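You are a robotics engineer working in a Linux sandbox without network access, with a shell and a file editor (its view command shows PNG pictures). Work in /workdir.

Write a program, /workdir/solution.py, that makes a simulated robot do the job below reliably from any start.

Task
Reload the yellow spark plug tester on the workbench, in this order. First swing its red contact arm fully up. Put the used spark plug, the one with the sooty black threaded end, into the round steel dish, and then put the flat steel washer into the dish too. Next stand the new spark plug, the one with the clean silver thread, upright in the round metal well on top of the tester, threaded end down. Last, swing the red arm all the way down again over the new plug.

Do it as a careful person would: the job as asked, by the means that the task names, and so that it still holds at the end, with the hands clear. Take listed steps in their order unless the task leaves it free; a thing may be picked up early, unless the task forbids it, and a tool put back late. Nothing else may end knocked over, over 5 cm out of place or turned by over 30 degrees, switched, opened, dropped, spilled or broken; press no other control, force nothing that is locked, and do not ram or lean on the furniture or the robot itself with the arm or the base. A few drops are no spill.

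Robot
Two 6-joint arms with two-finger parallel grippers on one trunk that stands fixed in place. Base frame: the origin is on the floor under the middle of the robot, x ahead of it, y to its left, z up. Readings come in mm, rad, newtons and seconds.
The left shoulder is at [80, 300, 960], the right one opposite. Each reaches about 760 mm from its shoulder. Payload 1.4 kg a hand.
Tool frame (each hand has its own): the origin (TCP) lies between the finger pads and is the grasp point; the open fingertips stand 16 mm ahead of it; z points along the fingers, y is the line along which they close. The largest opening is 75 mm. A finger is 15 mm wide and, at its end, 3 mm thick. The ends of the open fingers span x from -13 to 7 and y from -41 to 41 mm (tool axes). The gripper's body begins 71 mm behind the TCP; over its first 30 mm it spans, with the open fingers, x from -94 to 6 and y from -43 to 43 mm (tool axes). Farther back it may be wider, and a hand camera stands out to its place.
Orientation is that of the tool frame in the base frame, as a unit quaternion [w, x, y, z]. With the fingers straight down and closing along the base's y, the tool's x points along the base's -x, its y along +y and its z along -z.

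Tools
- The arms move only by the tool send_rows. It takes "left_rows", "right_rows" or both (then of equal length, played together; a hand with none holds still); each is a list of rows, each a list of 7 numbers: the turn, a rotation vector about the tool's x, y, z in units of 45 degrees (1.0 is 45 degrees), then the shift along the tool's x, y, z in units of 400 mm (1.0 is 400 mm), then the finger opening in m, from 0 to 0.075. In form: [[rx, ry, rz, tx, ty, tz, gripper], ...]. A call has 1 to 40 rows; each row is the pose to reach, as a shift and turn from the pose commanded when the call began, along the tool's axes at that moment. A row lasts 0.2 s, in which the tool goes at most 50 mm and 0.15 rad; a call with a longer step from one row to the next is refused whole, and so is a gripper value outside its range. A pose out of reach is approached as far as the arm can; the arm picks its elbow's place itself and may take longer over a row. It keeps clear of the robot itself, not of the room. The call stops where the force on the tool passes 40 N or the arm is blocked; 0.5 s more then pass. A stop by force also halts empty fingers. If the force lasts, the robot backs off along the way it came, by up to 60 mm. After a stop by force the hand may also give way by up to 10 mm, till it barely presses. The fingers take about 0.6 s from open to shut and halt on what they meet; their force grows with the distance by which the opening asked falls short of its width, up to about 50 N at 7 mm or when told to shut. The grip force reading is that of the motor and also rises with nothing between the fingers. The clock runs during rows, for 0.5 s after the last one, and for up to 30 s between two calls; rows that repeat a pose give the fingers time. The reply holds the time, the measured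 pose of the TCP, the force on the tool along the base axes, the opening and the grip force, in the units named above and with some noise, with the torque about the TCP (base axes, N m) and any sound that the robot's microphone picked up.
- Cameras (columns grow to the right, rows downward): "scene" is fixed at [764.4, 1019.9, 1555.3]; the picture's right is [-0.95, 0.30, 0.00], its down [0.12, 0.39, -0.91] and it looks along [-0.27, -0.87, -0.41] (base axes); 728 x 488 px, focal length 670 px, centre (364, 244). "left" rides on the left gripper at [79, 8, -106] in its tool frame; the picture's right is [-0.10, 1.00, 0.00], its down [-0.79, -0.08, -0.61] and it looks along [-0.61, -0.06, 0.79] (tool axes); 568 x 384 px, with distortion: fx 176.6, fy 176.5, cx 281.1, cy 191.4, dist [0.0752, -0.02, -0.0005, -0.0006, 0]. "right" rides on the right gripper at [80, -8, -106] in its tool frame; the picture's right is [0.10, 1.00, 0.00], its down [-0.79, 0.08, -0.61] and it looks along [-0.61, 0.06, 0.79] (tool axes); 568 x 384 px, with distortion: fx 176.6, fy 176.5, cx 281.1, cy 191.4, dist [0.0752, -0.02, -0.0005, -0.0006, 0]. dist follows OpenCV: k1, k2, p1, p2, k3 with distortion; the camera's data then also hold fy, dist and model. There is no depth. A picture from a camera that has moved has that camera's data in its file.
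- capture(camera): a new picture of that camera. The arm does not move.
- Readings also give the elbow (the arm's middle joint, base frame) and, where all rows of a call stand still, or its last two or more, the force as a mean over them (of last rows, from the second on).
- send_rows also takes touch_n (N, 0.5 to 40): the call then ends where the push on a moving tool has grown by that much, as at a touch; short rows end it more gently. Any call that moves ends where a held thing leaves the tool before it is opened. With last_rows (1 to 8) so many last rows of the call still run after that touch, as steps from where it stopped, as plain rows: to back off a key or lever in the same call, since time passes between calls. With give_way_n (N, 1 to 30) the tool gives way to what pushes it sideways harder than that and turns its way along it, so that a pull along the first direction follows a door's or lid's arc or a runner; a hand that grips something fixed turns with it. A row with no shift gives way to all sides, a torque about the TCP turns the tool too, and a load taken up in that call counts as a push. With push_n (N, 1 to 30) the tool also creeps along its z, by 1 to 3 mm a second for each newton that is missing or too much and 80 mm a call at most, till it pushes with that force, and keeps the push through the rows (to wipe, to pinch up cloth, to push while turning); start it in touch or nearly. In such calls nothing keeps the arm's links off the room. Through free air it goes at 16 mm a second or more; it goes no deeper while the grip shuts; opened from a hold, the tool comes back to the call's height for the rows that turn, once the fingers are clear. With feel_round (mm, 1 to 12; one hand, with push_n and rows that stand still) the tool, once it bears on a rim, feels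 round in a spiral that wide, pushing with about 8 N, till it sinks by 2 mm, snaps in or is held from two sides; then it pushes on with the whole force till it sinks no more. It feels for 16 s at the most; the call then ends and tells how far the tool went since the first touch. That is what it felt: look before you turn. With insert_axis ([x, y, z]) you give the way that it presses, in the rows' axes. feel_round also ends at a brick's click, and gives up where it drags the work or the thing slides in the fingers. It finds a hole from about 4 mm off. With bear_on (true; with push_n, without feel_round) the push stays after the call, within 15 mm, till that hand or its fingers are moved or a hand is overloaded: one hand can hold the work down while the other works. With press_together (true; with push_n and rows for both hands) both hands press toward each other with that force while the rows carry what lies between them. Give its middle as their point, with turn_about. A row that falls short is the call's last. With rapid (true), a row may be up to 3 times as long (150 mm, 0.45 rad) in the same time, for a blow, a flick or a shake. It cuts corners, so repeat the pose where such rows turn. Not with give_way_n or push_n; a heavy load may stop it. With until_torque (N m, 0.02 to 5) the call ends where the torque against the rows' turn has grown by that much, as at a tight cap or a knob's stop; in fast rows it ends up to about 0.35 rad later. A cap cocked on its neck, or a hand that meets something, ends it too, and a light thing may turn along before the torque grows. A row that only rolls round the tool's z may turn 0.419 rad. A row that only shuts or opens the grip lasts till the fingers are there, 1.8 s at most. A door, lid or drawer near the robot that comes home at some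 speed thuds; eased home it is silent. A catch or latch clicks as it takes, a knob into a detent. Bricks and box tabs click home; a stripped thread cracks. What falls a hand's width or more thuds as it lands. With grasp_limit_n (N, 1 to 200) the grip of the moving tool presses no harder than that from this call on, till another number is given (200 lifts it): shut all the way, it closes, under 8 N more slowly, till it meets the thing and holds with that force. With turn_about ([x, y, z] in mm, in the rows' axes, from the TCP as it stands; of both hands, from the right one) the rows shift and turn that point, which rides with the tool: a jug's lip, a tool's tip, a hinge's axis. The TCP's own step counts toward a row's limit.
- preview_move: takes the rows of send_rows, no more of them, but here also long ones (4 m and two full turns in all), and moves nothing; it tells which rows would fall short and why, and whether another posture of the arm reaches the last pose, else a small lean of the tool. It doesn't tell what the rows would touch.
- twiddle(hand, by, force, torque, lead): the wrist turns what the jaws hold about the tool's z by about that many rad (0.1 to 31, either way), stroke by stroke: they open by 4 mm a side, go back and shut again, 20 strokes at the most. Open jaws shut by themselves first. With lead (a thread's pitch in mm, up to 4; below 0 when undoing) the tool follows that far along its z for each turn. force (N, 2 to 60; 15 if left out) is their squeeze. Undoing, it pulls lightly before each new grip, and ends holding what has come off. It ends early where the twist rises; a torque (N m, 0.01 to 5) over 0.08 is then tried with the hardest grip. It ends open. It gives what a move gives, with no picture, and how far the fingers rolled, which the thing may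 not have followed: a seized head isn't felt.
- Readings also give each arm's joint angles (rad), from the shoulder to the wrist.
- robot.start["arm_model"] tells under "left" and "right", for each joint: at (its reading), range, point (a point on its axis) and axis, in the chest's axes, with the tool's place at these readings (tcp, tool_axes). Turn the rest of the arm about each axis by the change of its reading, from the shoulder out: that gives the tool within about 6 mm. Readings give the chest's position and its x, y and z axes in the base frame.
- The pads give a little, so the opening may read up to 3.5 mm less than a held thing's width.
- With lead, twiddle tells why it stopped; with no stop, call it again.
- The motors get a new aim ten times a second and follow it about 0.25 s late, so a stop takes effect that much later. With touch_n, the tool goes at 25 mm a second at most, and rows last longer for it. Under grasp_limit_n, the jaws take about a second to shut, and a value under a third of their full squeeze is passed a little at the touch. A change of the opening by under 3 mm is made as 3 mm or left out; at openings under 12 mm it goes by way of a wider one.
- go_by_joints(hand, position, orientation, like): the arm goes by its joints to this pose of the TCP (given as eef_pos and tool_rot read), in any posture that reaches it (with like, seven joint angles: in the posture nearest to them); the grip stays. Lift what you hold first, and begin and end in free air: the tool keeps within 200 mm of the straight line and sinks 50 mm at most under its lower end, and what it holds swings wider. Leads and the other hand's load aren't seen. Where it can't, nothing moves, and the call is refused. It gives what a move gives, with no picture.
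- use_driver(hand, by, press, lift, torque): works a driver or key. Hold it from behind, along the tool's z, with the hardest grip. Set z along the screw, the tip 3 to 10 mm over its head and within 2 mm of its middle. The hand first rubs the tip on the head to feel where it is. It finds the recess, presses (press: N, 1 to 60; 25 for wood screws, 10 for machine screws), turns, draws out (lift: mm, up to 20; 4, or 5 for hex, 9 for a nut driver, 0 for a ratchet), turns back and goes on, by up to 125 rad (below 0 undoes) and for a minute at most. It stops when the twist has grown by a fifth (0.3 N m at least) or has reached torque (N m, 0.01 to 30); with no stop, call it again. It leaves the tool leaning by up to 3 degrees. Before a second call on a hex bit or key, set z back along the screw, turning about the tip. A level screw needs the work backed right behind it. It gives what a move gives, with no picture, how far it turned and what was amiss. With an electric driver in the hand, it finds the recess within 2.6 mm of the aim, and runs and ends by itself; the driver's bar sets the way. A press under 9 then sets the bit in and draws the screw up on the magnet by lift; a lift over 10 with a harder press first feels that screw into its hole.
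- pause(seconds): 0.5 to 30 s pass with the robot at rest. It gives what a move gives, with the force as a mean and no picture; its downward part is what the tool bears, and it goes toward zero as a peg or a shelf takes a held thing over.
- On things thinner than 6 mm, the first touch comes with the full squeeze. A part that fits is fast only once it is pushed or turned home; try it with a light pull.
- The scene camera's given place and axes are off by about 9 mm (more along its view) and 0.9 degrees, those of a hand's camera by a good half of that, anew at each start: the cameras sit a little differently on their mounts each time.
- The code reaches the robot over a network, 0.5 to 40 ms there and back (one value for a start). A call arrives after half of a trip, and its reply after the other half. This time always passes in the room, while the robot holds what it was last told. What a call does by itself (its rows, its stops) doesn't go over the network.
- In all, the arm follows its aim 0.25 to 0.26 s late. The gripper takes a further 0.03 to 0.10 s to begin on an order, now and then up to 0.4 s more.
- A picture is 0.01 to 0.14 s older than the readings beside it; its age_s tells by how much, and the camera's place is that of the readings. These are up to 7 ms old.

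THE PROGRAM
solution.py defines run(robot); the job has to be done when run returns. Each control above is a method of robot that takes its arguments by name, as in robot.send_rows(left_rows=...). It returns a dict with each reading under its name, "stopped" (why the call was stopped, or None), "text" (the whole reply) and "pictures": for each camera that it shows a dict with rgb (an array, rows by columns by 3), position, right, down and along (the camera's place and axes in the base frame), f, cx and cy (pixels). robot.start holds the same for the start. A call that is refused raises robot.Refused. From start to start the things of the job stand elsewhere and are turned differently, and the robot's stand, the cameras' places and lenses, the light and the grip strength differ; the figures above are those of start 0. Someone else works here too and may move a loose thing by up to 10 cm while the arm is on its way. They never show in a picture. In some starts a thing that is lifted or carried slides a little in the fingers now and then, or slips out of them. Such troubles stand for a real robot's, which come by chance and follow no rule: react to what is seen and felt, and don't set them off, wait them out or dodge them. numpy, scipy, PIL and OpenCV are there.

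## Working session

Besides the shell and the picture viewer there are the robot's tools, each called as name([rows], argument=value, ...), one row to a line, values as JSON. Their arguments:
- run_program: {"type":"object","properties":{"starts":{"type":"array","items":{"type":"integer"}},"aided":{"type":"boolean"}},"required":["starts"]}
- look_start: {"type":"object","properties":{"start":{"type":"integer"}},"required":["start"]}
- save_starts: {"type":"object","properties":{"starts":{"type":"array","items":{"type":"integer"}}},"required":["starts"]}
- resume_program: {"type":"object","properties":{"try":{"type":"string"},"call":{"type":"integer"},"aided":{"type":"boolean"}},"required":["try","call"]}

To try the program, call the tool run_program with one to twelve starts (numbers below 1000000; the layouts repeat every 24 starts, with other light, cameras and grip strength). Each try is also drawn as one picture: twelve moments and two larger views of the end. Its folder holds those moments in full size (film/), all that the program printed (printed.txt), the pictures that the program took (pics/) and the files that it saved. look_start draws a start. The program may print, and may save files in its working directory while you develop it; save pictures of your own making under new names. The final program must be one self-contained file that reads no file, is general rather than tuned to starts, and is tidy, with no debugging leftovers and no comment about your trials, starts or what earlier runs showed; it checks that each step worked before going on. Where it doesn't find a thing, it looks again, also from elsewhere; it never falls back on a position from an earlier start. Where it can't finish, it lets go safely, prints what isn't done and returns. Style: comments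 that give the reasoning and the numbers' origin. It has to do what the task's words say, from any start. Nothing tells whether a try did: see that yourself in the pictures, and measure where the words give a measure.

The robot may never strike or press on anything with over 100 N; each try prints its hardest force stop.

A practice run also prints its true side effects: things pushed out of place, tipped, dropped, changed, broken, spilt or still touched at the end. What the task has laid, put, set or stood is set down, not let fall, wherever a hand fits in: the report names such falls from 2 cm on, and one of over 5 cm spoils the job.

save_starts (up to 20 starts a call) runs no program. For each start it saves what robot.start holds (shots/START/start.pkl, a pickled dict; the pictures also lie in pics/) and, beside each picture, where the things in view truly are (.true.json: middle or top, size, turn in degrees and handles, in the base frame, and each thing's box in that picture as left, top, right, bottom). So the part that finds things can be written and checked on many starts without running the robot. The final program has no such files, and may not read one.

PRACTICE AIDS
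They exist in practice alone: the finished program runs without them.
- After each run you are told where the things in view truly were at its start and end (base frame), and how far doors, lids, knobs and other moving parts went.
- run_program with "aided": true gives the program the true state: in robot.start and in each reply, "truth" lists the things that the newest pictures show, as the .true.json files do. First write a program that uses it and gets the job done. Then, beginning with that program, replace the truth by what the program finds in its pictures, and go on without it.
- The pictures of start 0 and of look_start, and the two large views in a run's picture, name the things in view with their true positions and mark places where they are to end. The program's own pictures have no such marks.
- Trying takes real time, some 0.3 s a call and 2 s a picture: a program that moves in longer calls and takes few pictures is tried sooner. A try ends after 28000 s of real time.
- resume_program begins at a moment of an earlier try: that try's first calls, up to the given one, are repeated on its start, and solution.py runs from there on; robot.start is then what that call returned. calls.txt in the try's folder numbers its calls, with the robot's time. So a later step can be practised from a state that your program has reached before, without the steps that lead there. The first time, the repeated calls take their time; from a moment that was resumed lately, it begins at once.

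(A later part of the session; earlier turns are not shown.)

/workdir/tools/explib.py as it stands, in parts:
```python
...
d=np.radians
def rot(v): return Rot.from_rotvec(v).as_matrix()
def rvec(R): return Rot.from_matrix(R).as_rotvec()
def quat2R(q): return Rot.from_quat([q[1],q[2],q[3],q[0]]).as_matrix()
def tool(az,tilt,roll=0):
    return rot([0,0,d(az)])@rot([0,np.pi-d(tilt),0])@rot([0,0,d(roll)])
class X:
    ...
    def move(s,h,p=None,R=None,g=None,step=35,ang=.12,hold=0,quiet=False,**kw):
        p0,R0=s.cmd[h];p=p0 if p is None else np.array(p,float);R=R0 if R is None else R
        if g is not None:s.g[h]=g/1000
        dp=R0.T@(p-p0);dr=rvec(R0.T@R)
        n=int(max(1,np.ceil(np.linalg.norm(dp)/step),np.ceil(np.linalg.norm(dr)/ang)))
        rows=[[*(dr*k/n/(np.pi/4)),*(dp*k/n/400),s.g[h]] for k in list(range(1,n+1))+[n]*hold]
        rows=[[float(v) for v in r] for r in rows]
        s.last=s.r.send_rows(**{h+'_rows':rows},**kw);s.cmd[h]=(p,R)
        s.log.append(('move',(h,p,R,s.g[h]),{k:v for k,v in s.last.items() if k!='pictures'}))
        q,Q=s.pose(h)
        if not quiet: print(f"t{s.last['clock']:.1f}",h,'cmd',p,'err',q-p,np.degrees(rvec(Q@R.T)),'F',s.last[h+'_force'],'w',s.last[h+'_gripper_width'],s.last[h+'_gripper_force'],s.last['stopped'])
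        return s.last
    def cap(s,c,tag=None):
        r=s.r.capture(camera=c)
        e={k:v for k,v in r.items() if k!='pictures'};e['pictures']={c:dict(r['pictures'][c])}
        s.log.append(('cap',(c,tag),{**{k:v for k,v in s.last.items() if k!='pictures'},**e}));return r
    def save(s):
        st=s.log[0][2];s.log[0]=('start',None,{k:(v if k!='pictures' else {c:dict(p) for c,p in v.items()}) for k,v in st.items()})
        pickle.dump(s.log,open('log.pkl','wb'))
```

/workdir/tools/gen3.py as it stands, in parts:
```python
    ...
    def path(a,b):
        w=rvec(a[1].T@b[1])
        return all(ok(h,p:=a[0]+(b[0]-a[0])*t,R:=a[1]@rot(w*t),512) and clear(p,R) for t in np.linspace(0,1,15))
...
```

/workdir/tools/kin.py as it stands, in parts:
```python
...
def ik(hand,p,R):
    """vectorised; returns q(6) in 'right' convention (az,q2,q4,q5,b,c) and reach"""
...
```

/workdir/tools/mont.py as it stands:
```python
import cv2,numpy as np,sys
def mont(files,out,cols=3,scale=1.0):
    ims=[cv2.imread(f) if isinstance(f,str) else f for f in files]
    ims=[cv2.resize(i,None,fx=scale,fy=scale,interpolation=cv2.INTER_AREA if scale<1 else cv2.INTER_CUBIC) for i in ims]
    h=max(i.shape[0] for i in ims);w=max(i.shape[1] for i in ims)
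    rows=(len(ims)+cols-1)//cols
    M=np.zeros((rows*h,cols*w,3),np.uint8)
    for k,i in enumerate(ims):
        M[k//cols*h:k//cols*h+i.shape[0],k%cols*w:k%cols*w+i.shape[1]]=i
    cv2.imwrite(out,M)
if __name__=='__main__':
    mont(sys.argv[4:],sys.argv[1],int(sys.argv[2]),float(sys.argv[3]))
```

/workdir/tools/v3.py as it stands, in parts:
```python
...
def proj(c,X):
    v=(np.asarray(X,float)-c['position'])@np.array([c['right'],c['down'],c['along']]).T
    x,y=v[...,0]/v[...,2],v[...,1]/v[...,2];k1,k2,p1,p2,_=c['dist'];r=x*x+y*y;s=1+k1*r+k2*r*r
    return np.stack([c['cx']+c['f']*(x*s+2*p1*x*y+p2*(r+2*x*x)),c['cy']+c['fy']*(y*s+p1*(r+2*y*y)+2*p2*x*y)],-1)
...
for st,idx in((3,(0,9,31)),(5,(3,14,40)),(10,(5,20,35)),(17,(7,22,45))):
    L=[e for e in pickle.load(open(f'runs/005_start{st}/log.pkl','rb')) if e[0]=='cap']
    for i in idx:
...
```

View /workdir/view/a.png

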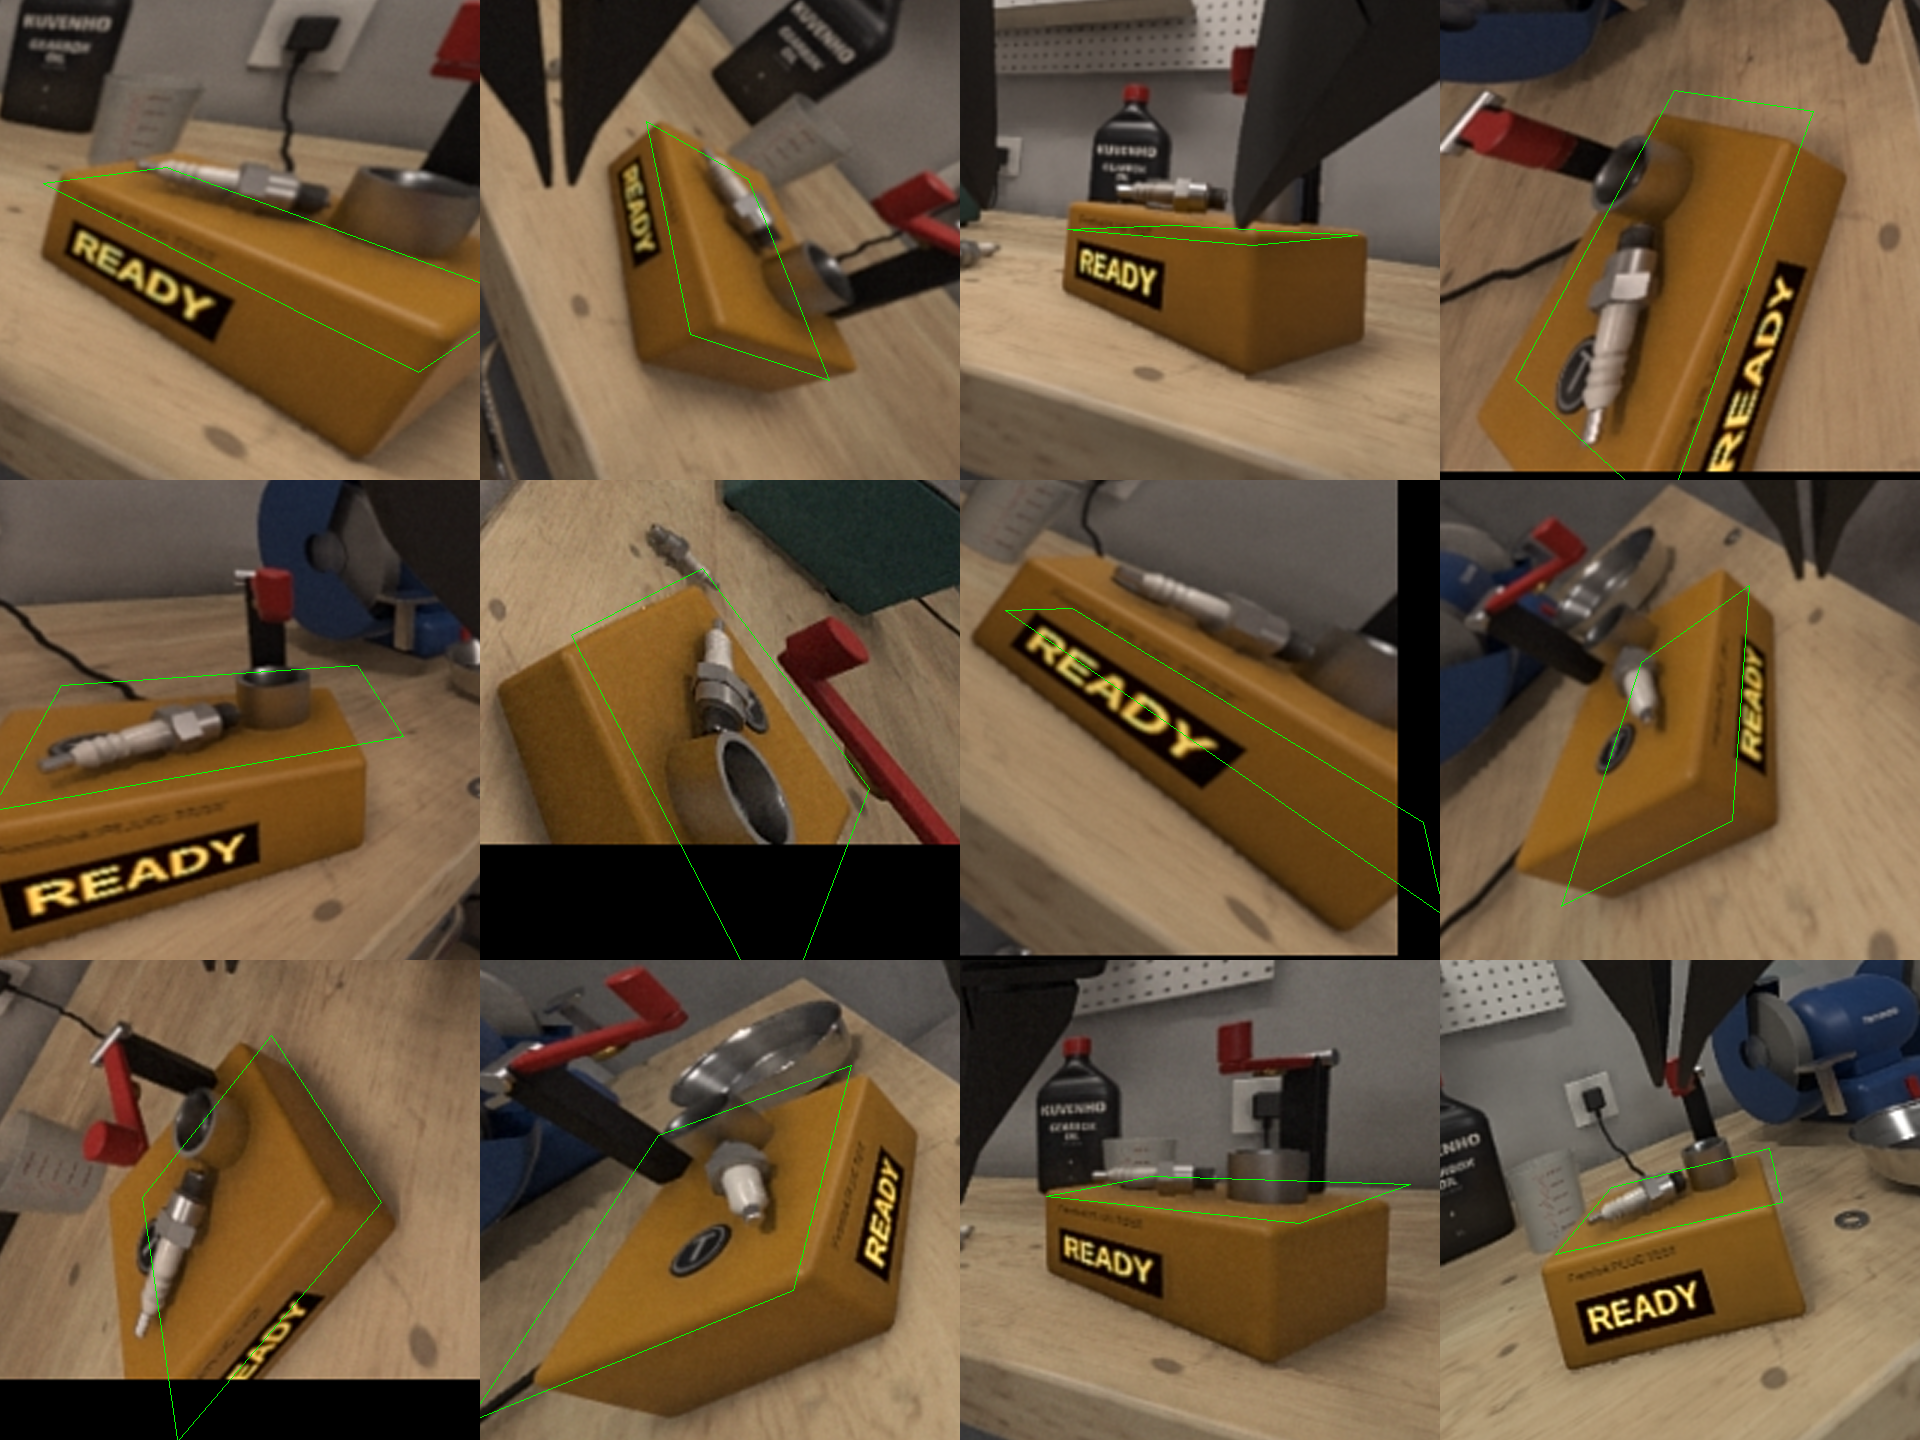

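```bash
cd /workdir; cat > tools/fit0.py <<'E'
import sys;sys.path.insert(0,'tools')
from explib import *
from mont import mont
def unit(v): v=np.asarray(v,float);return v/np.maximum(np.linalg.norm(v,axis=-1,keepdims=True),1e-9)
class Pic:
    def __init__(s,c):
        s.c=c;s.p=np.array(c['position'],float);M=np.array([c['right'],c['down'],c['along']]).T
        s.R=Rot.from_matrix(M).as_matrix();s.p0,s.R0=s.p.copy(),s.R.copy()
        s.h,s.w=c['rgb'].shape[:2]
        G=np.stack(np.meshgrid(np.arange(460,700,8.),np.arange(-300,330,8.),[900.]),-1).reshape(-1,3)
        uv=s.proj(G);uv=uv[s.inside(uv)].astype(int);col=c['rgb'][uv[:,1],uv[:,0]].astype(float)+1
        r=col[:,0]/col[:,2];col=col[(r>1.25)&(r<2.3)&(col[:,0]>70)]
        s.wood=np.median(col,0)
    def chan(s):
        im=(s.c['rgb']/s.wood).astype(np.float32)
        return cv2.GaussianBlur(np.dstack([im[...,0]-im[...,2],-im[...,0],im[...,0]-im[...,1],im[...,2]]),(0,0),.6)
    def inside(s,uv,m=3): return (uv[...,0]>m)&(uv[...,1]>m)&(uv[...,0]<s.w-1-m)&(uv[...,1]<s.h-1-m)
    def proj(s,X,p=None,R=None):
        c=s.c;v=(np.asarray(X,float)-(s.p if p is None else p))@(s.R if R is None else R)
        z=np.maximum(v[...,2],1e-3)
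        x,y=v[...,0]/z,v[...,1]/z;k1,k2,p1,p2,_=c.get('dist',[0]*5);r=np.minimum(x*x+y*y,4.3);q=1+k1*r+k2*r*r
        xc,yc=np.clip(x,-2,2),np.clip(y,-2,2)
        return np.stack([c['cx']+c['f']*(x*q+2*p1*xc*yc+p2*(r+2*xc*xc)),c['cy']+c.get('fy',c['f'])*(y*q+p1*(r+2*yc*yc)+2*p2*xc*yc)],-1)+GEO['du']*np.array([1,0])+GEO['dv']*np.array([0,1])
GEO=dict(du=-.5,dv=-.5,rr=3.,hx=70.,hy=55.,z0=0.,z1=60.,dx0=-60.,dx1=20.,dz0=14.,dz1=40.,dy=-55.3,px=8.,py=6.,pc=46.,wo=17.,wi=13.,wz=85.,kr=7.,ky=-20.3,kz=152.,b0=0.,b1=0.,b2=0.)
Rt=rot([0,0,d(-120)]);T=np.array([580,20,900.])
def line(a,b,step=4):
    a,b=np.array(a,float),np.array(b,float);return a,b
def model(C,g):
    P=[];N=[];Tn=[];K=[];W=[]
    def add(p,n,t,k,w):
        p=np.atleast_2d(p);P.append(p);N.append(np.broadcast_to(n,p.shape));Tn.append(np.broadcast_to(t,p.shape));K.append(np.full(len(p),k));W.append(np.broadcast_to(w,len(p)))
    E=np.eye(3);rr=g['rr'];c=np.array([0,0,(g['z0']+g['z1'])/2]);h=np.array([g['hx'],g['hy'],(g['z1']-g['z0'])/2])-rr
    def cyl(a,b,r,n,k,test=None):
        t=unit(b-a);v=C-a;v=v-t*(v@t);D=np.linalg.norm(v);v/=D;cs=min(r/D,.99)
        for sg in(1,-1):
            nn=v*cs+sg*np.sqrt(1-cs*cs)*np.cross(t,v)
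            add(a+(b-a)*np.linspace(0,1,n)[:,None]+r*nn,nn,t,k,True if test is None else test(nn))
    for i in range(3):
        j,k=(i+1)%3,(i+2)%3
        for sj in(1,-1):
            for sk in(1,-1):
                m=c+E[j]*sj*h[j]+E[k]*sk*h[k]
                cyl(m-E[i]*(h[i]-2),m+E[i]*(h[i]-2),rr,(24,18,12)[i],0,lambda n:n[j]*sj>=0 and n[k]*sk>=0)
    vis=unit(C-[-20,-55,27])[1]<-.25
    for z,sg in((g['dz0'],-1),(g['dz1'],1)): add(np.c_[np.linspace(g['dx0']+3,g['dx1']-3,14),np.full(14,g['dy']),np.full(14,z)],E[2]*sg,E[0],1,vis)
    for x,sg in((g['dx0'],-1),(g['dx1'],1)): add(np.c_[np.full(6,x),np.full(6,g['dy']),np.linspace(g['dz0']+3,g['dz1']-3,6)],E[0]*sg,E[2],1,vis)
    for sx in(1,-1):
        for sy in(1,-1):
            m=np.array([35+sx*(g['px']-1),g['pc']+sy*(g['py']-1),0])
            cyl(m+[0,0,90],m+[0,0,122],1,8,1,lambda n:n[0]*sx>=0 and n[1]*sy>=0)
    m=np.array([35,g['ky'],144.]);u=np.array([0,-.07,1])
    cyl(m-u*7,m+u*3,g['kr'],4,2)
    return [np.concatenate(a) for a in(P,N,Tn,K,W)]
def edges(pic,g,p=None):
    P,N,Tn,K,W=model(Rt.T@((pic.p if p is None else p)-T),g)
    return T+P@Rt.T,N@Rt.T,Tn@Rt.T,K,W
def normals(pic,P,N,Tn):
    uv=pic.proj(P);t=unit(pic.proj(P+Tn*.5)-uv);n=t[:,::-1]*[1,-1]
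    return uv,n*np.sign(((pic.proj(P+N*.5)-uv)*n).sum(1))[:,None],t
def samp(im,uv): return cv2.remap(im,uv[...,0].astype(np.float32),uv[...,1].astype(np.float32),cv2.INTER_LINEAR,borderMode=cv2.BORDER_REPLICATE)
def measure(pic,ch,uv,n,t,K,L):
    s=np.arange(-L-1.5,L+1.51,.5);ix=np.arange(len(uv))
    pr=sum(samp(ch,uv[:,None]+n[:,None]*s[None,:,None]+t[:,None]*o)[ix,:,K] for o in(-1,0,1))/3
    gr=pr[:,:-4]-pr[:,4:];s=s[2:-2]
    i=np.argmax((gr*np.exp(-.5*(s/L)**2))[:,1:-1]*((gr[:,1:-1]>=gr[:,:-2])&(gr[:,1:-1]>=gr[:,2:])),1)+1
    a,b,c=gr[ix,i-1],gr[ix,i],gr[ix,i+1]
    return s[i]+.25*np.clip((c-a)/np.maximum(2*b-a-c,1e-6),-1,1),b
def coarse(pic,ch,g):
    P,N,Tn,K,W=edges(pic,g);P,N,Tn,K=P[W],N[W],Tn[W],K[W]
    b=cv2.GaussianBlur(ch,(0,0),2);gx=cv2.Sobel(b,-1,1,0)/8;gy=cv2.Sobel(b,-1,0,1)/8
    v=T+[0,0,40]-pic.p;D=np.linalg.norm(v);v/=D;e1=unit(np.cross(v,[0,0,1]));e2=np.cross(v,e1)
    uv,n,t=normals(pic,P,N,Tn);best=(-1,)
    a=np.linspace(-1,1,23)*(14+D*.07);S=(a[:,None,None]*e1+a[None,:,None]*e2).reshape(-1,3)
    for roll in(-.06,0,.06):
        for dz in(-12,0,12):
            R=rot(v*roll)@pic.R;ps=pic.p+S+v*dz
            U=pic.proj(P[None],ps[:,None],R);ins=pic.inside(U);U=np.where(ins[...,None],U+.5,0).astype(int)
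            sc=(np.clip(-(gx[U[...,1],U[...,0],K]*n[:,0]+gy[U[...,1],U[...,0],K]*n[:,1]),0,.06)*ins).sum(1)
            i=sc.argmax()
            if sc[i]>best[0]:best=(sc[i],ps[i],R)
    pic.p,pic.R=best[1:]
def jac(pic,P,n):
    uv=pic.proj(P);J=[]
    for e in np.eye(3):J.append(((pic.proj(P,pic.p+e*.01)-uv)*n).sum(1)/.01)
    for e in np.eye(3):J.append(((pic.proj(P,None,rot(e*1e-4)@pic.R)-uv)*n).sum(1)/1e-4)
    return np.array(J).T
def fit(pic,g,Ls=(8,6,4,3,2,2,2),co=True):
    ch=pic.chan()
    if co:coarse(pic,ch,g)
    for L in Ls:
        P,N,Tn,K,W=edges(pic,g);uv,n,t=normals(pic,P,N,Tn)
        r,st=measure(pic,ch,uv,n,t,K,L);w0=W*pic.inside(uv)*np.clip((st-.06)/.12,0,1)
        r=r-np.array([g['b0'],g['b1'],g['b2']])[K]
        J=jac(pic,P,n);x=np.zeros(6);Pi=np.diag([1/15**2]*3+[1/.07**2]*3);x0=np.r_[pic.p-pic.p0,rvec(pic.R@pic.R0.T)]
        for _ in range(4):
            e=r-J@x;w=w0/(1+(e/(L*.3))**2)**2
            H=(J.T*w)@J/.5**2;x=np.linalg.solve(H+Pi,(J.T*w)@r/.5**2-Pi@x0)
        pic.p=pic.p+x[:3];pic.R=rot(x[3:])@pic.R
    pic.H=H;pic.dat=(P,n,K,r-J@x,w,J,W);pic.q=w.sum()/max(1,(W*pic.inside(uv)).sum());pic.rms=np.sqrt((w*e*e).sum()/w.sum())
def draw(pic,S=2.4):
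    m=pic.proj(T+[0,0,60]);o=m-240/S
    im=cv2.warpAffine(pic.c['rgb'][...,::-1],np.array([[S,0,-o[0]*S],[0,S,-o[1]*S]]),(480,480),flags=cv2.INTER_CUBIC)
    P,n,K,r,w,J,W=pic.dat
    for u,ww in zip(((pic.proj(P)-o)*S)[W],w[W]):
        if abs(u).max()<1e4:cv2.circle(im,(int(u[0]+.5),int(u[1]+.5)),1,(0,255,0) if ww>.3 else(255,0,255),-1)
    return im[::-1,::-1]
def load():
    pics=[]
    for st in(3,5,10,17):
        for k,a,r in pickle.load(open(f'runs/005_start{st}/log.pkl','rb')):
            if k=='move':cmd=a
            if k=='cap':
                p=Pic(r['pictures'][a[0]]);p.st=st;p.hand=a[0];p.r={k:v for k,v in r.items() if k not in('pictures','truth')};p.cmd=cmd;pics.append(p)
    return pics
if __name__=='__main__':
    pics=load();g=GEO
    keys=['rr','z0','dx0','dx1','dz0','dz1','dy','px','py','pc','kr','ky','b0','b1','hy','z1']
    for it in range(6):
        for p in pics:
            if it in(0,3):p.p,p.R=p.p0.copy(),p.R0.copy()
            fit(p,g,(8,6,5,4) if it==0 else (8,6,4,3,2) if it==3 else (4,4) if it<3 else(2,2),it in(0,3))
        A=np.eye(len(keys))*1.;b=np.zeros(len(keys))
        for p in pics:
            P,n,K,r,w,J,W=p.dat;u0=p.proj(edges(p,g)[0])
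            G=np.array([(K==int(k[1]))*1. if k[0]=='b' else ((p.proj(edges(p,{**g,k:g[k]+.01})[0])-u0)*n).sum(1)/.01 for k in keys]).T
            G=G-J@np.linalg.solve((J.T*w)@J+1e-6*np.eye(6),(J.T*w)@G)
            A+=(G.T*w)@G;b+=(G.T*w)@r
        if it<3:
            for k in('b0','b1','hy','z1','dy'):A[keys.index(k),keys.index(k)]+=1e6
        for k,v in zip(keys,np.linalg.solve(A,b)):g[k]+=v*1.3
        print({k:round(float(g[k]),2) for k in keys},np.mean([p.q for p in pics]),np.median([p.rms for p in pics]))
    print(np.array([p.q for p in pics]).reshape(4,-1))
    pickle.dump([(p.st,p.hand,p.r,p.cmd,p.p0,p.R0,p.p,p.R,p.H,p.q) for p in pics],open('view/poses.pkl','wb'))
    mont([draw(pics[i]) for i in(0,9,31,56,67,111,126,166)],'view/a.png',4)
E
time python3 tools/fit0.py
```

```text
{'rr': 6.19, 'z0': -0.09, 'dx0': -54.16, 'dx1': 21.99, 'dz0': 13.0, 'dz1': 36.55, 'dy': -55.3, 'px': 8.56, 'py': 6.12, 'pc': 46.68, 'kr': 6.71, 'ky': -20.82, 'b0': -0.0, 'b1': 0.0, 'hy': 55.0, 'z1': 60.0} 0.6002007966417282 0.4421224791974896
{'rr': 6.21, 'z0': -0.32, 'dx0': -52.59, 'dx1': 22.21, 'dz0': 13.19, 'dz1': 36.85, 'dy': -55.3, 'px': 8.49, 'py': 6.14, 'pc': 46.43, 'kr': 6.72, 'ky': -20.79, 'b0': -0.0, 'b1': 0.0, 'hy': 55.0, 'z1': 60.0} 0.7614819671672747 0.24409194476013263
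{'rr': 6.32, 'z0': -0.32, 'dx0': -52.49, 'dx1': 22.19, 'dz0': 13.18, 'dz1': 36.78, 'dy': -55.3, 'px': 8.49, 'py': 6.14, 'pc': 46.44, 'kr': 6.72, 'ky': -20.82, 'b0': -0.0, 'b1': 0.0, 'hy': 55.0, 'z1': 60.0} 0.7790121655731495 0.2141877612078298
{'rr': 5.14, 'z0': -0.27, 'dx0': -52.4, 'dx1': 22.09, 'dz0': 13.4, 'dz1': 36.71, 'dy': -55.74, 'px': 8.43, 'py': 6.11, 'pc': 46.5, 'kr': 6.73, 'ky': -21.08, 'b0': -0.16, 'b1': 0.1, 'hy': 55.02, 'z1': 59.83} 0.7117524653232399 0.1529550669308412
{'rr': 5.01, 'z0': -0.26, 'dx0': -52.4, 'dx1': 22.08, 'dz0': 13.42, 'dz1': 36.71, 'dy': -55.76, 'px': 8.43, 'py': 6.1, 'pc': 46.53, 'kr': 6.73, 'ky': -21.06, 'b0': -0.18, 'b1': 0.11, 'hy': 55.0, 'z1': 59.8} 0.7190483885084902 0.14742206638087385
{'rr': 4.97, 'z0': -0.26, 'dx0': -52.4, 'dx1': 22.08, 'dz0': 13.42, 'dz1': 36.72, 'dy': -55.76, 'px': 8.43, 'py': 6.09, 'pc': 46.54, 'kr': 6.73, 'ky': -21.05, 'b0': -0.19, 'b1': 0.11, 'hy': 55.0, 'z1': 59.79} 0.7199903923166998 0.1473389366255427
[[0.61 0.72 0.65 0.74 0.63 0.75 0.7  0.78 0.7  0.65 0.79 0.68 0.73 0.76 0.8  0.71 0.63 0.71 0.8  0.66 0.72 0.82 0.55 0.82 0.75 0.63 0.73 0.59 0.65 0.75 0.62 0.6  0.65 0.6  0.69 0.72 0.64 0.73 0.61
  0.69 0.78 0.42 0.76 0.69 0.64 0.64 0.59 0.69 0.76 0.6  0.56 0.67]
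 [0.68 0.78 0.72 0.85 0.76 0.75 0.78 0.79 0.72 0.78 0.87 0.82 0.77 0.76 0.85 0.82 0.62 0.74 0.82 0.72 0.77 0.87 0.7  0.81 0.73 0.75 0.79 0.67 0.73 0.82 0.7  0.59 0.72 0.69 0.78 0.82 0.72 0.76 0.68
  0.78 0.88 0.5  0.82 0.77 0.75 0.68 0.65 0.79 0.77 0.7  0.65 0.78]
 [0.67 0.7  0.65 0.71 0.65 0.79 0.76 0.81 0.72 0.69 0.81 0.7  0.77 0.77 0.79 0.65 0.6  0.73 0.72 0.66 0.71 0.84 0.63 0.85 0.72 0.63 0.73 0.55 0.69 0.82 0.65 0.61 0.64 0.61 0.75 0.77 0.61 0.72 0.66
  0.67 0.81 0.47 0.8  0.71 0.64 0.65 0.62 0.73 0.79 0.64 0.55 0.72]
 [0.7  0.78 0.74 0.84 0.76 0.74 0.77 0.79 0.73 0.76 0.86 0.83 0.76 0.78 0.82 0.85 0.67 0.76 0.74 0.71 0.75 0.87 0.7  0.83 0.77 0.77 0.81 0.71 0.73 0.79 0.74 0.61 0.74 0.74 0.74 0.76 0.72 0.76 0.59
  0.78 0.82 0.45 0.8  0.72 0.67 0.8  0.67 0.73 0.77 0.7  0.64 0.75]]
real	1m31.657s
user	1m28.170s
sys	0m3.598s
```

View /workdir/view/a.png

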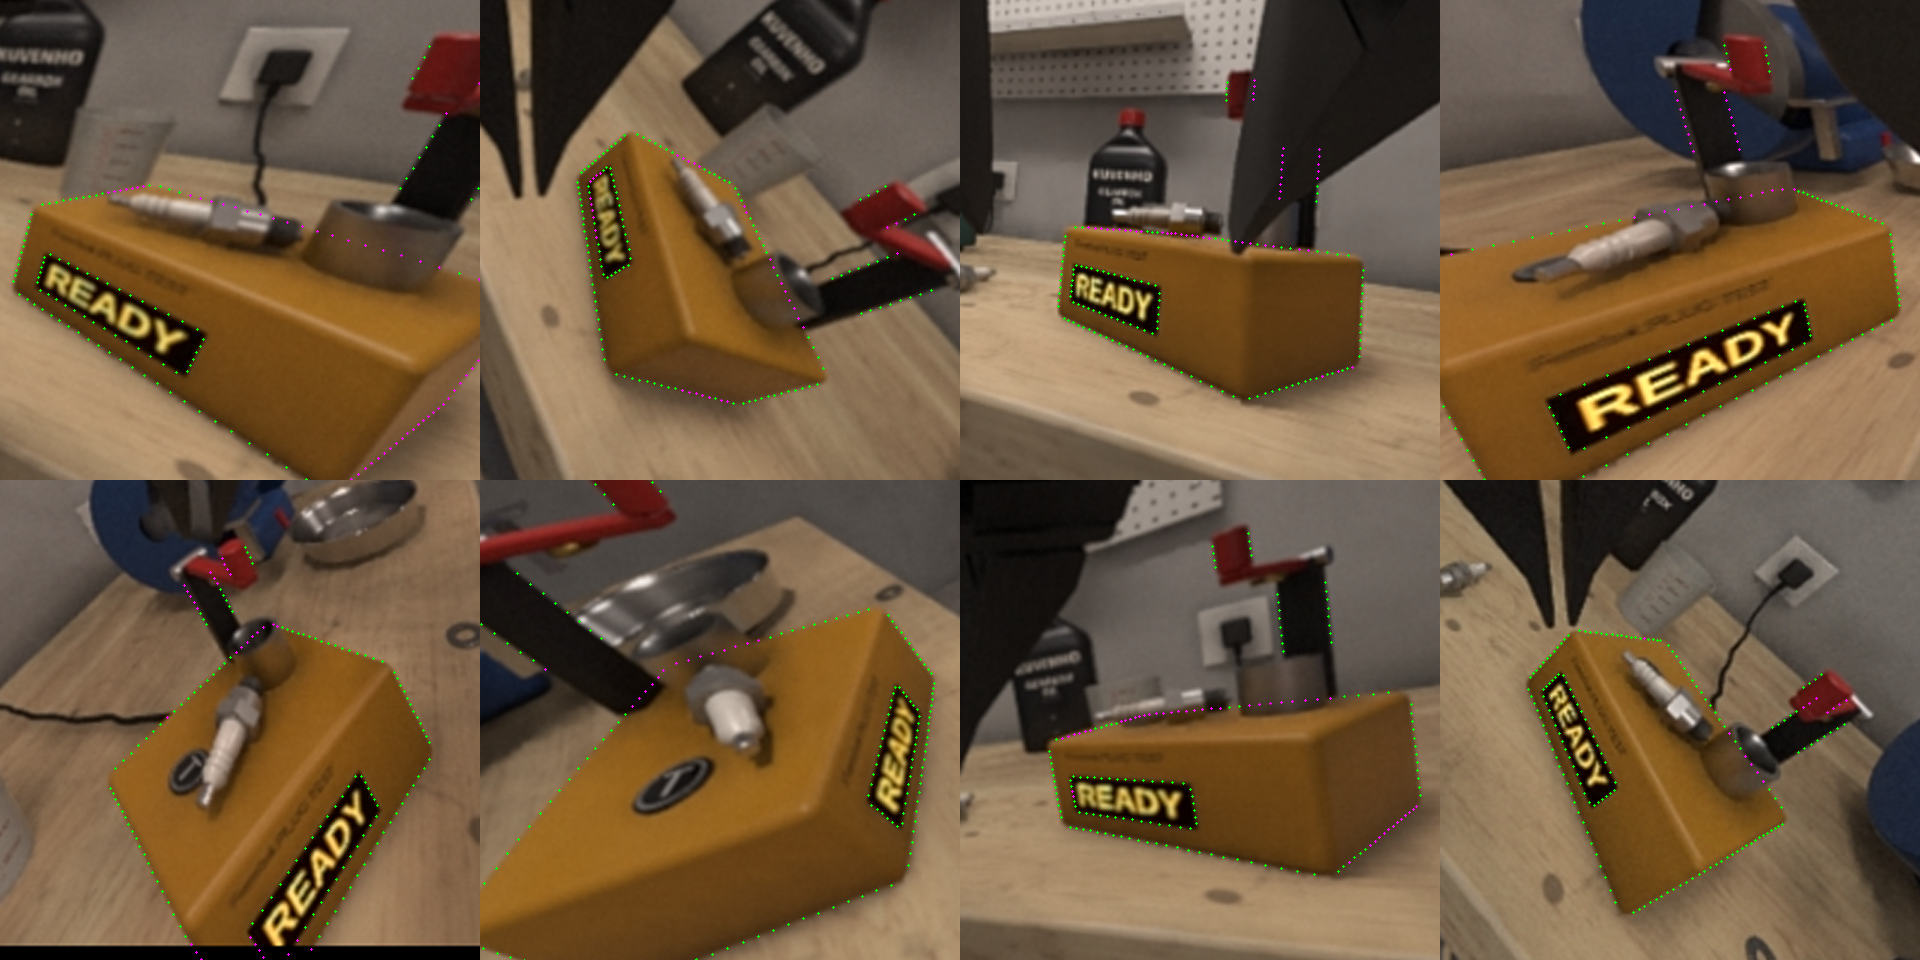

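```bash
cd /workdir; cat > tools/reg.py <<'E'
import sys;sys.path.insert(0,'tools')
from explib import *
D=pickle.load(open('view/poses.pkl','rb'))
def chain(hand,q7):
    s=1 if hand=='left' else -1
    q=np.array([-s*q7[0],q7[1],q7[3],q7[4],-s*(q7[5]-np.pi/2),-s*q7[6]])
    p=np.array([60,300*s,960.]);R=np.eye(3);P=[];A=[];Rs=[]
    for qi,ax,l in zip(q,(2,1,1,1,0,2),([20,0,0],[0,0,264],[-60,0,245],[0,0,74],[0,0,0],[44,0,166.3])):
        P.append(p);A.append(R[:,ax]);R=R@rot(np.eye(3)[ax]*qi);p=p+R@l;Rs.append(R)
    return q,np.array(P),np.array(A),p,R,Rs
def tors(P,A,Rs):
    M=[(1,1.5,[0,0,130]),(2,1.0,[-50,0,120]),(3,.47,[-40,0,65]),(4,.4,[0,0,5]),(5,.7,[0,0,80])]
    t=np.zeros(6)
    for i,m,c in M:
        X=P[i]+Rs[i]@c
        for j in range(i+1):t[j]+=np.cross(X-P[j],[0,0,-9.81*m])@A[j]/1000
    return t
def skew(v):return np.cross(np.eye(3),v)
rows=[]
for st,hand,r,cmd,p0,R0,p,R,H,qq in D:
    q,P,A,t,Rt,Rs=chain(hand,r[hand+'_joint angles'])
    J=np.c_[np.cross(A,p0-P),A].T
    e=np.r_[p-p0,rvec(R@R0.T)];tau=tors(P,A,Rs)
    Jt=np.c_[np.cross(A,t-P),A].T
    from kin import ik
    lag=ik(hand,cmd[1],cmd[2])[0]-q
    M=np.zeros((6,6));M[:3,:3]=Rt;M[3:,3:]=Rt
    B=np.eye(6);B[:3,3:]=-skew(p0-[580,20,930])
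    S=np.eye(6);S[:3,3:]=-skew(t-p0)
    C=np.linalg.inv(H*1.5)+np.diag([.2**2]*3+[.001**2]*3)
    rows.append(dict(st=st,hand=hand,q=q,J=J,e=e,tau=tau,lag=lag,M=M,B=B,S=S,C=C,dt=t-r[hand+'_eef_pos'],mount=Rt.T@(p0-r[hand+'_eef_pos'])))
def run(name,f,show=False):
    allr=[]
    for st in(3,5,10,17):
        for hand in('left','right'):
            Rw=[r for r in rows if r['st']==st and r['hand']==hand]
            X=[f(r) for r in Rw];L=[np.linalg.cholesky(np.linalg.inv(r['C'])).T for r in Rw]
            A=np.vstack([l@x for l,x in zip(L,X)]);b=np.concatenate([l@r['e'] for l,r in zip(L,Rw)])
            w=np.linalg.solve(A.T@A+np.eye(A.shape[1])*.3,A.T@b)
            res=np.array([r['S']@(r['e']-x@w) for r,x in zip(Rw,X)]);allr.append(res)
            for r,x in zip(Rw,X):r['res']=r['e']-x@w
            if show:print(st,hand[0],w)
    a=np.vstack(allr);print(name,'rms',a[:,:3].std(0),np.degrees(a[:,3:].std(0)))
g=np.pi/180;sc=np.array([1,1,1,g/5,g/5,g/5])
if __name__=='__main__':
  print('fk check',np.abs([r['dt'] for r in rows]).max(0),rows[0]['mount'],rows[30]['mount'],rows[60]['mount'])
  for st in(3,5,10,17):
    for hand in('left','right'):
        a=np.array([r['S']@r['e'] for r in rows if r['st']==st and r['hand']==hand]);print(st,hand,a[:,:3].mean(0),a[:,:3].std(0),np.degrees(a[:,3:].mean(0)),np.degrees(a[:,3:].std(0)))
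  run('off',lambda r:np.c_[r['J']*g,r['M']*sc],True)
  run('off+sag',lambda r:np.c_[r['J']*g,r['M']*sc,(r['J']*r['tau']*g)[:,1:5]],True)
  run('off+sag+lag',lambda r:np.c_[r['J']*g,r['M']*sc,(r['J']*r['tau']*g)[:,1:5],r['J']*np.tanh(r['lag']/.002)*g])
  run('off+sag+sgn',lambda r:np.c_[r['J']*g,r['M']*sc,(r['J']*r['tau']*g)[:,1:5],(r['J']*np.tanh(r['tau']/.1)*g)[:,3:5]],True)
  run('off+sag+base',lambda r:np.c_[r['J']*g,r['M']*sc,(r['J']*r['tau']*g)[:,1:5],r['B']*sc])
  run('all',lambda r:np.c_[r['J']*g,r['M']*sc,(r['J']*r['tau']*g)[:,1:5],(r['J']*np.tanh(r['tau']/.1)*g)[:,3:5],r['J']*np.tanh(r['lag']/.002)*g,r['B']*sc])
E
python3 tools/reg.py
```

```text
fk check [0.73 0.72 1.12] [  78.99    8.29 -105.79] [  79.54   -7.59 -105.58] [  78.86    8.38 -105.68]
3 left [ 1.65  3.26 -5.26] [4.42 1.82 3.41] [ 2.6   0.23 -0.59] [0.47 0.68 0.41]
3 right [  8.23   2.46 -12.7 ] [5.63 6.21 4.13] [-4.54  0.96  1.26] [0.83 0.88 0.55]
5 left [-3.   -8.28  1.95] [7.59 4.66 5.6 ] [-2.35 -1.63  0.12] [0.41 0.51 0.52]
5 right [-4.68  0.07  3.4 ] [3.42 2.27 1.83] [-0.98 -1.55  1.1 ] [0.33 0.57 0.37]
10 left [  0.09  10.04 -14.43] [4.69 5.37 4.81] [ 2.83  3.81 -1.2 ] [1.06 0.36 0.2 ]
10 right [ -4.46 -10.39  -3.81] [5.45 4.35 4.12] [-1.59  2.39  0.03] [0.53 0.47 0.35]
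17 left [-7.6   0.74  3.47] [2.95 6.14 3.31] [-2.53 -0.28  0.85] [0.54 0.44 0.74]
17 right [ 2.62 -1.93 -7.07] [3.68 3.4  3.25] [ 0.12  1.38 -3.12] [0.91 1.29 0.55]
3 l [-0.35  0.88 -0.8   1.26 -1.44  1.7   2.13  3.06  0.31 -1.75  1.35 -1.08]
3 r [ 0.05  1.88 -1.84  2.88  1.45 -2.6  -6.58  4.6  11.28 -0.69  0.54 -2.58]
5 l [ 0.04 -2.19  2.94 -3.13  1.31 -1.25 -6.16 -6.57  4.    1.21  0.07  2.04]
5 r [ 0.61 -0.27  0.76 -1.08  0.98 -1.51  0.31 -1.93 -6.89 -3.59 -0.35  0.47]
10 l [ 0.88  2.82 -2.77  4.53  0.2   2.    6.64  1.88 -0.27  1.9   1.3  -0.46]
10 r [-0.78  1.32 -0.94  2.39 -0.54 -0.59  4.79 -3.84 -8.99 -1.16 -1.18  1.14]
17 l [ 0.52 -1.6   2.04 -1.88  1.8  -1.86  4.81 -3.48 -5.7   0.5   1.46  1.39]
17 r [-0.21  0.7  -0.32  1.35  1.08  3.29 -4.07  1.66  3.72  0.53 -0.29  0.14]
off rms [1.55 1.7  2.14] [0.29 0.34 0.33]
3 l [-0.32  1.13 -1.97  1.37 -1.41  1.73  2.33  3.09  1.   -1.54  1.18 -1.06 -0.03  0.17  0.08  0.07]
3 r [ 0.11  1.94 -5.78  3.23  1.46 -2.5  -6.25  4.35 11.79 -0.52  0.45 -2.57  0.02  0.55  0.13 -0.5 ]
5 l [-0.05 -3.44  6.67 -3.69  1.18 -1.36 -6.47 -6.52  4.08  0.75 -0.17  2.01  0.12 -0.55  0.31  0.73]
5 r [ 0.62 -1.3  -1.99 -0.5   0.95 -1.53  0.63 -1.73 -6.13 -3.   -0.71  0.45  0.12  0.44 -0.39  0.07]
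10 l [ 0.97  3.87 -5.36  4.65  0.31  2.08  6.99  1.89  0.65  2.41  1.19 -0.39 -0.12  0.37  0.18 -0.29]
10 r [-0.73  1.23 -3.12  2.57 -0.49 -0.54  5.09 -3.91 -7.79 -1.04 -1.47  1.23  0.02  0.29  0.25  0.24]
17 l [ 0.45 -2.88  3.87 -2.1   1.69 -1.91  4.83 -3.46 -4.27  0.22  0.83  1.24  0.12 -0.28  0.31  1.13]
17 r [-0.18  0.17 -2.91  1.71  1.09  3.33 -3.79  1.63  4.72  0.86 -0.6   0.03  0.06  0.38 -0.03  0.16]
off+sag rms [1.33 1.73 1.51] [0.32 0.32 0.31]
off+sag+lag rms [1.19 1.44 1.49] [0.3  0.32 0.29]
3 l [-0.33  1.14 -1.89  0.69 -1.41  1.73  2.31  3.11  1.05 -1.54  1.12 -1.07 -0.03  0.15  0.1  -0.58  0.67  0.17]
3 r [ 0.11  1.94 -5.68  1.57  1.48 -2.49 -6.24  4.32 11.77 -0.52  0.47 -2.61  0.02  0.54  0.14 -1.17  1.63  0.16]
5 l [-0.07 -3.42  6.92 -1.86  1.18 -1.37 -6.5  -6.49  4.2   0.74 -0.34  2.02  0.12 -0.59  0.37 -0.76 -1.88  0.38]
5 r [ 0.62 -1.31 -1.8  -0.3   0.97 -1.52  0.65 -1.77 -6.18 -3.02 -0.66  0.41  0.12  0.41 -0.36 -1.08 -0.25  0.28]
10 l [ 0.97  3.88 -5.3   2.3   0.31  2.08  6.98  1.9   0.7   2.42  1.13 -0.4  -0.12  0.36  0.2  -0.8   2.34  0.14]
10 r [-0.73  1.22 -3.01  1.26 -0.47 -0.53  5.1  -3.95 -7.81 -1.05 -1.44  1.2   0.02  0.28  0.27 -0.56  1.28  0.19]
17 l [ 0.44 -2.86  4.07 -1.08  1.69 -1.92  4.82 -3.43 -4.15  0.23  0.67  1.25  0.12 -0.31  0.37 -0.13 -1.06  0.33]
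17 r [-0.18  0.16 -2.77  0.8   1.1   3.33 -3.77  1.62  4.67  0.85 -0.56  0.06  0.06  0.36 -0.01 -0.75  0.87  0.22]
off+sag+sgn rms [1.32 1.72 1.5 ] [0.32 0.33 0.31]
off+sag+base rms [0.75 1.03 0.9 ] [0.16 0.22 0.23]
all rms [0.6  0.67 0.85] [0.17 0.23 0.18]
```

```bash
cd /workdir; cat > tools/e4.py <<'E'
def run(robot):
    x=X(robot)
    try:
        for h,s in(('left',1),('right',-1)):
            p,R=x.cmd[h]
            x.move(h,[p[0]-20,p[1],1010],tool(0,5),quiet=True)
            x.move(h,[300,350*s,1050],tool(0,20),quiet=True)
        x.move('left',[400,220,1050],tool(0,20),quiet=True)
        x.move('left',[500,170,950],tool(-15,12),quiet=True)
        for g in(75,60,45,30,16,8,2):
            x.move('left',g=g,hold=2,quiet=True);x.cap('left','f')
        for tilt,roll in((25,0),(10,0),(45,0),(20,70)):
            x.move('left',[510,170,950],tool(-15,tilt,roll),g=4,quiet=True);x.cap('left','t')
            for z in range(938,890,-6):
                r=x.move('left',[510,170,z],hold=1,quiet=True);x.cap('left','t')
                if r['left_force'][2]>17:break
            x.move('left',[510,170,950],quiet=True)
        x.move('left',[400,220,1050],tool(0,20),quiet=True)
        x.move('left',[300,350,1050],tool(0,20),quiet=True)
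        x.move('right',[420,-200,1060],tool(15,20),quiet=True)
        x.move('right',[500,-110,955],tool(22,15),quiet=True)
        for g in(75,60,45,30,16,8,2):
            x.move('right',g=g,hold=2,quiet=True);x.cap('right','f')
    finally: x.save()
E
cat tools/explib.py tools/e4.py > solution.py
```

```text
(no output)
```

run_program(starts=[5,10], aided=true)

```text
start 5: the program ran to its end; ended at 76 s after 114 calls; force stops 0; side effects: none; picture: runs/006_start5/film.png
truly, at the start (base frame, mm): tester contact arm middle [571.0, -15.0, 1035.0], turned to -4.0 degrees (shut 0.0, open 110.0); sooty spark plug middle [571.0, 40.0, 970.0], turned -180.0 degrees; parts dish middle [569.0, -286.0, 921.0], turned -76.0 degrees; washer middle [477.0, -101.0, 901.0], turned -83.0 degrees; new spark plug middle [596.0, 200.0, 910.0], turned 90.0 degrees; tester well top [571.0, -15.0, 959.0], turned 150.0 degrees; bench grinder switch middle [685.0, -360.0, 928.0], turned to -7.0 degrees (shut -7.0, open 7.0); test key middle [598.0, 50.0, 960.0], slid to -0.0 (shut 0.0, open 2.0); spark plug tester middle [580.0, 20.0, 968.0], turned -120.0 degrees; ultrasonic cleaner middle [723.0, 450.0, 975.0], turned -90.0 degrees; right workbench drawer middle [647.0, -29.0, 778.0], slid to 0.0 (shut 0.0, open 415.0); bench grinder wheels middle [760.0, -360.0, 1025.0], turned to 0.0 degrees (shut 0.0, open 180.0); sanding block middle [540.0, 670.0, 915.0], turned -100.0 degrees
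truly, at the end (base frame, mm): tester contact arm middle [571.0, -15.0, 1035.0], turned to -4.0 degrees (shut 0.0, open 110.0); sooty spark plug middle [571.0, 40.0, 970.0], turned -180.0 degrees; parts dish middle [569.0, -286.0, 921.0], turned -76.0 degrees; washer middle [477.0, -101.0, 901.0], turned -83.0 degrees; new spark plug middle [596.0, 200.0, 910.0], turned 90.0 degrees; tester well top [571.0, -15.0, 959.0], turned 150.0 degrees; spark plug tester middle [580.0, 20.0, 968.0], turned -120.0 degrees; test key middle [598.0, 50.0, 960.0], slid to -0.0 (shut 0.0, open 2.0); right workbench drawer middle [647.0, -29.0, 778.0], slid to 0.0 (shut 0.0, open 415.0); bench grinder switch middle [685.0, -360.0, 928.0], turned to -7.0 degrees (shut -7.0, open 7.0); cleaner start key middle [634.0, 395.0, 944.0], slid to -0.0 (shut 0.0, open 2.0); oil measuring cup middle [800.0, 80.0, 943.0], turned 180.0 degrees; bench grinder wheels middle [760.0, -360.0, 1025.0], turned to 0.0 degrees (shut 0.0, open 180.0); spark plug tester cord middle [862.0, -39.0, 927.0]; sanding block middle [540.0, 670.0, 915.0], turned -100.0 degrees; cleaner lid middle [719.0, 450.0, 1054.0], turned to -0.0 degrees (shut 0.0, open 105.0)
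truly, parts that move: tester contact arm turns from 0 (shut) to 110 (open) degrees: -4 at the start, -4 to -4 on the way, -4 at the end; bench grinder switch turns from -7 (shut) to 7 (open) degrees: -7 at the start, -7 to -7 on the way, -7 at the end; test key slides from 0 (shut) to 2 (open) mm: -0 at the start, -0 to -0 on the way, -0 at the end; right workbench drawer slides from 0 (shut) to 415 (open) mm: 0 at the start, 0 to 0 on the way, 0 at the end; bench grinder wheels turns from 0 (shut) to 180 (open) degrees: 0 at the start, 0 to 0 on the way, 0 at the end; cleaner start key slides from 0 (shut) to 2 (open) mm: -0 at the start, -0 to -0 on the way, -0 at the end; cleaner lid turns from 0 (shut) to 105 (open) degrees: -0 at the start, -0 to -0 on the way, -0 at the end

start 10: the program ran to its end; ended at 76 s after 114 calls; force stops 0; side effects: none; picture: runs/006_start10/film.png
truly, at the start (base frame, mm): tester contact arm middle [571.0, -15.0, 1035.0], turned to -4.0 degrees (shut 0.0, open 110.0); sooty spark plug middle [571.0, 40.0, 970.0], turned -180.0 degrees; parts dish middle [593.0, -262.0, 921.0], turned 93.0 degrees; washer middle [468.0, -170.0, 901.0], turned 120.0 degrees; new spark plug middle [596.0, 200.0, 910.0], turned 90.0 degrees; tester well top [571.0, -15.0, 959.0], turned 150.0 degrees; cleaner start key middle [634.0, 395.0, 944.0], slid to -0.0 (shut 0.0, open 2.0); bench grinder switch middle [685.0, -360.0, 928.0], turned to -7.0 degrees (shut -7.0, open 7.0); test key middle [598.0, 50.0, 960.0], slid to -0.0 (shut 0.0, open 2.0); spark plug tester middle [580.0, 20.0, 968.0], turned -120.0 degrees; ultrasonic cleaner middle [723.0, 450.0, 975.0], turned -90.0 degrees; right workbench drawer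 middle [647.0, -29.0, 778.0], slid to 0.0 (shut 0.0, open 415.0); cleaner lid middle [719.0, 450.0, 1054.0], turned to -0.0 degrees (shut 0.0, open 105.0); bench grinder wheels middle [760.0, -360.0, 1025.0], turned to 0.0 degrees (shut 0.0, open 180.0)
truly, at the end (base frame, mm): tester contact arm middle [571.0, -15.0, 1035.0], turned to -4.0 degrees (shut 0.0, open 110.0); sooty spark plug middle [571.0, 40.0, 970.0], turned -180.0 degrees; parts dish middle [593.0, -262.0, 921.0], turned 93.0 degrees; washer middle [468.0, -170.0, 901.0], turned 120.0 degrees; new spark plug middle [596.0, 200.0, 910.0], turned 90.0 degrees; tester well top [571.0, -15.0, 959.0], turned 150.0 degrees; spark plug tester middle [580.0, 20.0, 968.0], turned -120.0 degrees; test key middle [598.0, 50.0, 960.0], slid to -0.0 (shut 0.0, open 2.0); right workbench drawer middle [647.0, -29.0, 778.0], slid to 0.0 (shut 0.0, open 415.0); bench grinder switch middle [685.0, -360.0, 928.0], turned to -7.0 degrees (shut -7.0, open 7.0); cleaner start key middle [634.0, 395.0, 944.0], slid to -0.0 (shut 0.0, open 2.0); oil measuring cup middle [800.0, 80.0, 943.0], turned 180.0 degrees; bench grinder wheels middle [760.0, -360.0, 1025.0], turned to 0.0 degrees (shut 0.0, open 180.0); spark plug tester cord middle [862.0, -39.0, 927.0]; sanding block middle [540.0, 670.0, 915.0], turned -100.0 degrees; cleaner lid middle [719.0, 450.0, 1054.0], turned to -0.0 degrees (shut 0.0, open 105.0)
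truly, parts that move: tester contact arm turns from 0 (shut) to 110 (open) degrees: -4 at the start, -4 to -4 on the way, -4 at the end; cleaner start key slides from 0 (shut) to 2 (open) mm: -0 at the start, -0 to -0 on the way, -0 at the end; bench grinder switch turns from -7 (shut) to 7 (open) degrees: -7 at the start, -7 to -7 on the way, -7 at the end; test key slides from 0 (shut) to 2 (open) mm: -0 at the start, -0 to -0 on the way, -0 at the end; right workbench drawer slides from 0 (shut) to 415 (open) mm: 0 at the start, 0 to 0 on the way, 0 at the end; cleaner lid turns from 0 (shut) to 105 (open) degrees: -0 at the start, -0 to -0 on the way, -0 at the end; bench grinder wheels turns from 0 (shut) to 180 (open) degrees: 0 at the start, 0 to 0 on the way, 0 at the end
```

```bash
cd /workdir; sed -i "s/^GEO=dict(.*/GEO=dict(du=-.5,dv=-.5,rr=5.,hx=70.,hy=55.,z0=-.2,z1=59.8,dx0=-52.4,dx1=22.1,dz0=13.4,dz1=36.7,dy=-55.75,px=8.43,py=6.1,pc=46.5,kr=6.73,ky=-21.05,b0=-.19,b1=.11,b2=0.)/" tools/fit0.py; cat > tools/v4.py <<'E'
import sys;sys.path.insert(0,'tools')
from fit0 import *
ims=[]
for st in(5,10):
    L=[e for e in pickle.load(open(f'runs/006_start{st}/log.pkl','rb')) if e[0]=='cap' and e[1][1]=='f']
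    for i in (0,4,7):
        k,a,r=L[i];h=a[0];p=Pic(r['pictures'][h]);S=4;o=np.array([200,155])
        im=cv2.warpAffine((255*(p.c['rgb'][...,::-1]/255.)**.6).astype(np.uint8),np.array([[S,0,-o[0]*S],[0,S,-o[1]*S]],float),(640,440),flags=cv2.INTER_CUBIC)
        t=np.array(r[h+'_eef_pos']);R=quat2R(r[h+'_tool_rot']);w=r[h+'_gripper_width']/2
        for X in [[6,s*w,z] for s in(1,-1) for z in(16,0,-20,-40)]:
            u=(p.proj(t+R@X)-o)*S;cv2.circle(im,(int(u[0]),int(u[1])),2,(0,0,255),-1)
        ims.append(im)
    print([e[2][e[1][0]+'_gripper_width'] for e in L])
mont(ims,'view/a.png',3)
E
python3 tools/v4.py
```

```text
[75.0, 60.0, 45.1, 29.9, 16.1, 8.1, 1.8, 75.0, 60.0, 45.1, 29.9, 16.1, 8.1, 1.2]
[74.9, 59.8, 45.1, 30.1, 16.1, 8.0, 1.4, 74.9, 59.8, 45.1, 30.1, 16.1, 8.0, 1.8]
```

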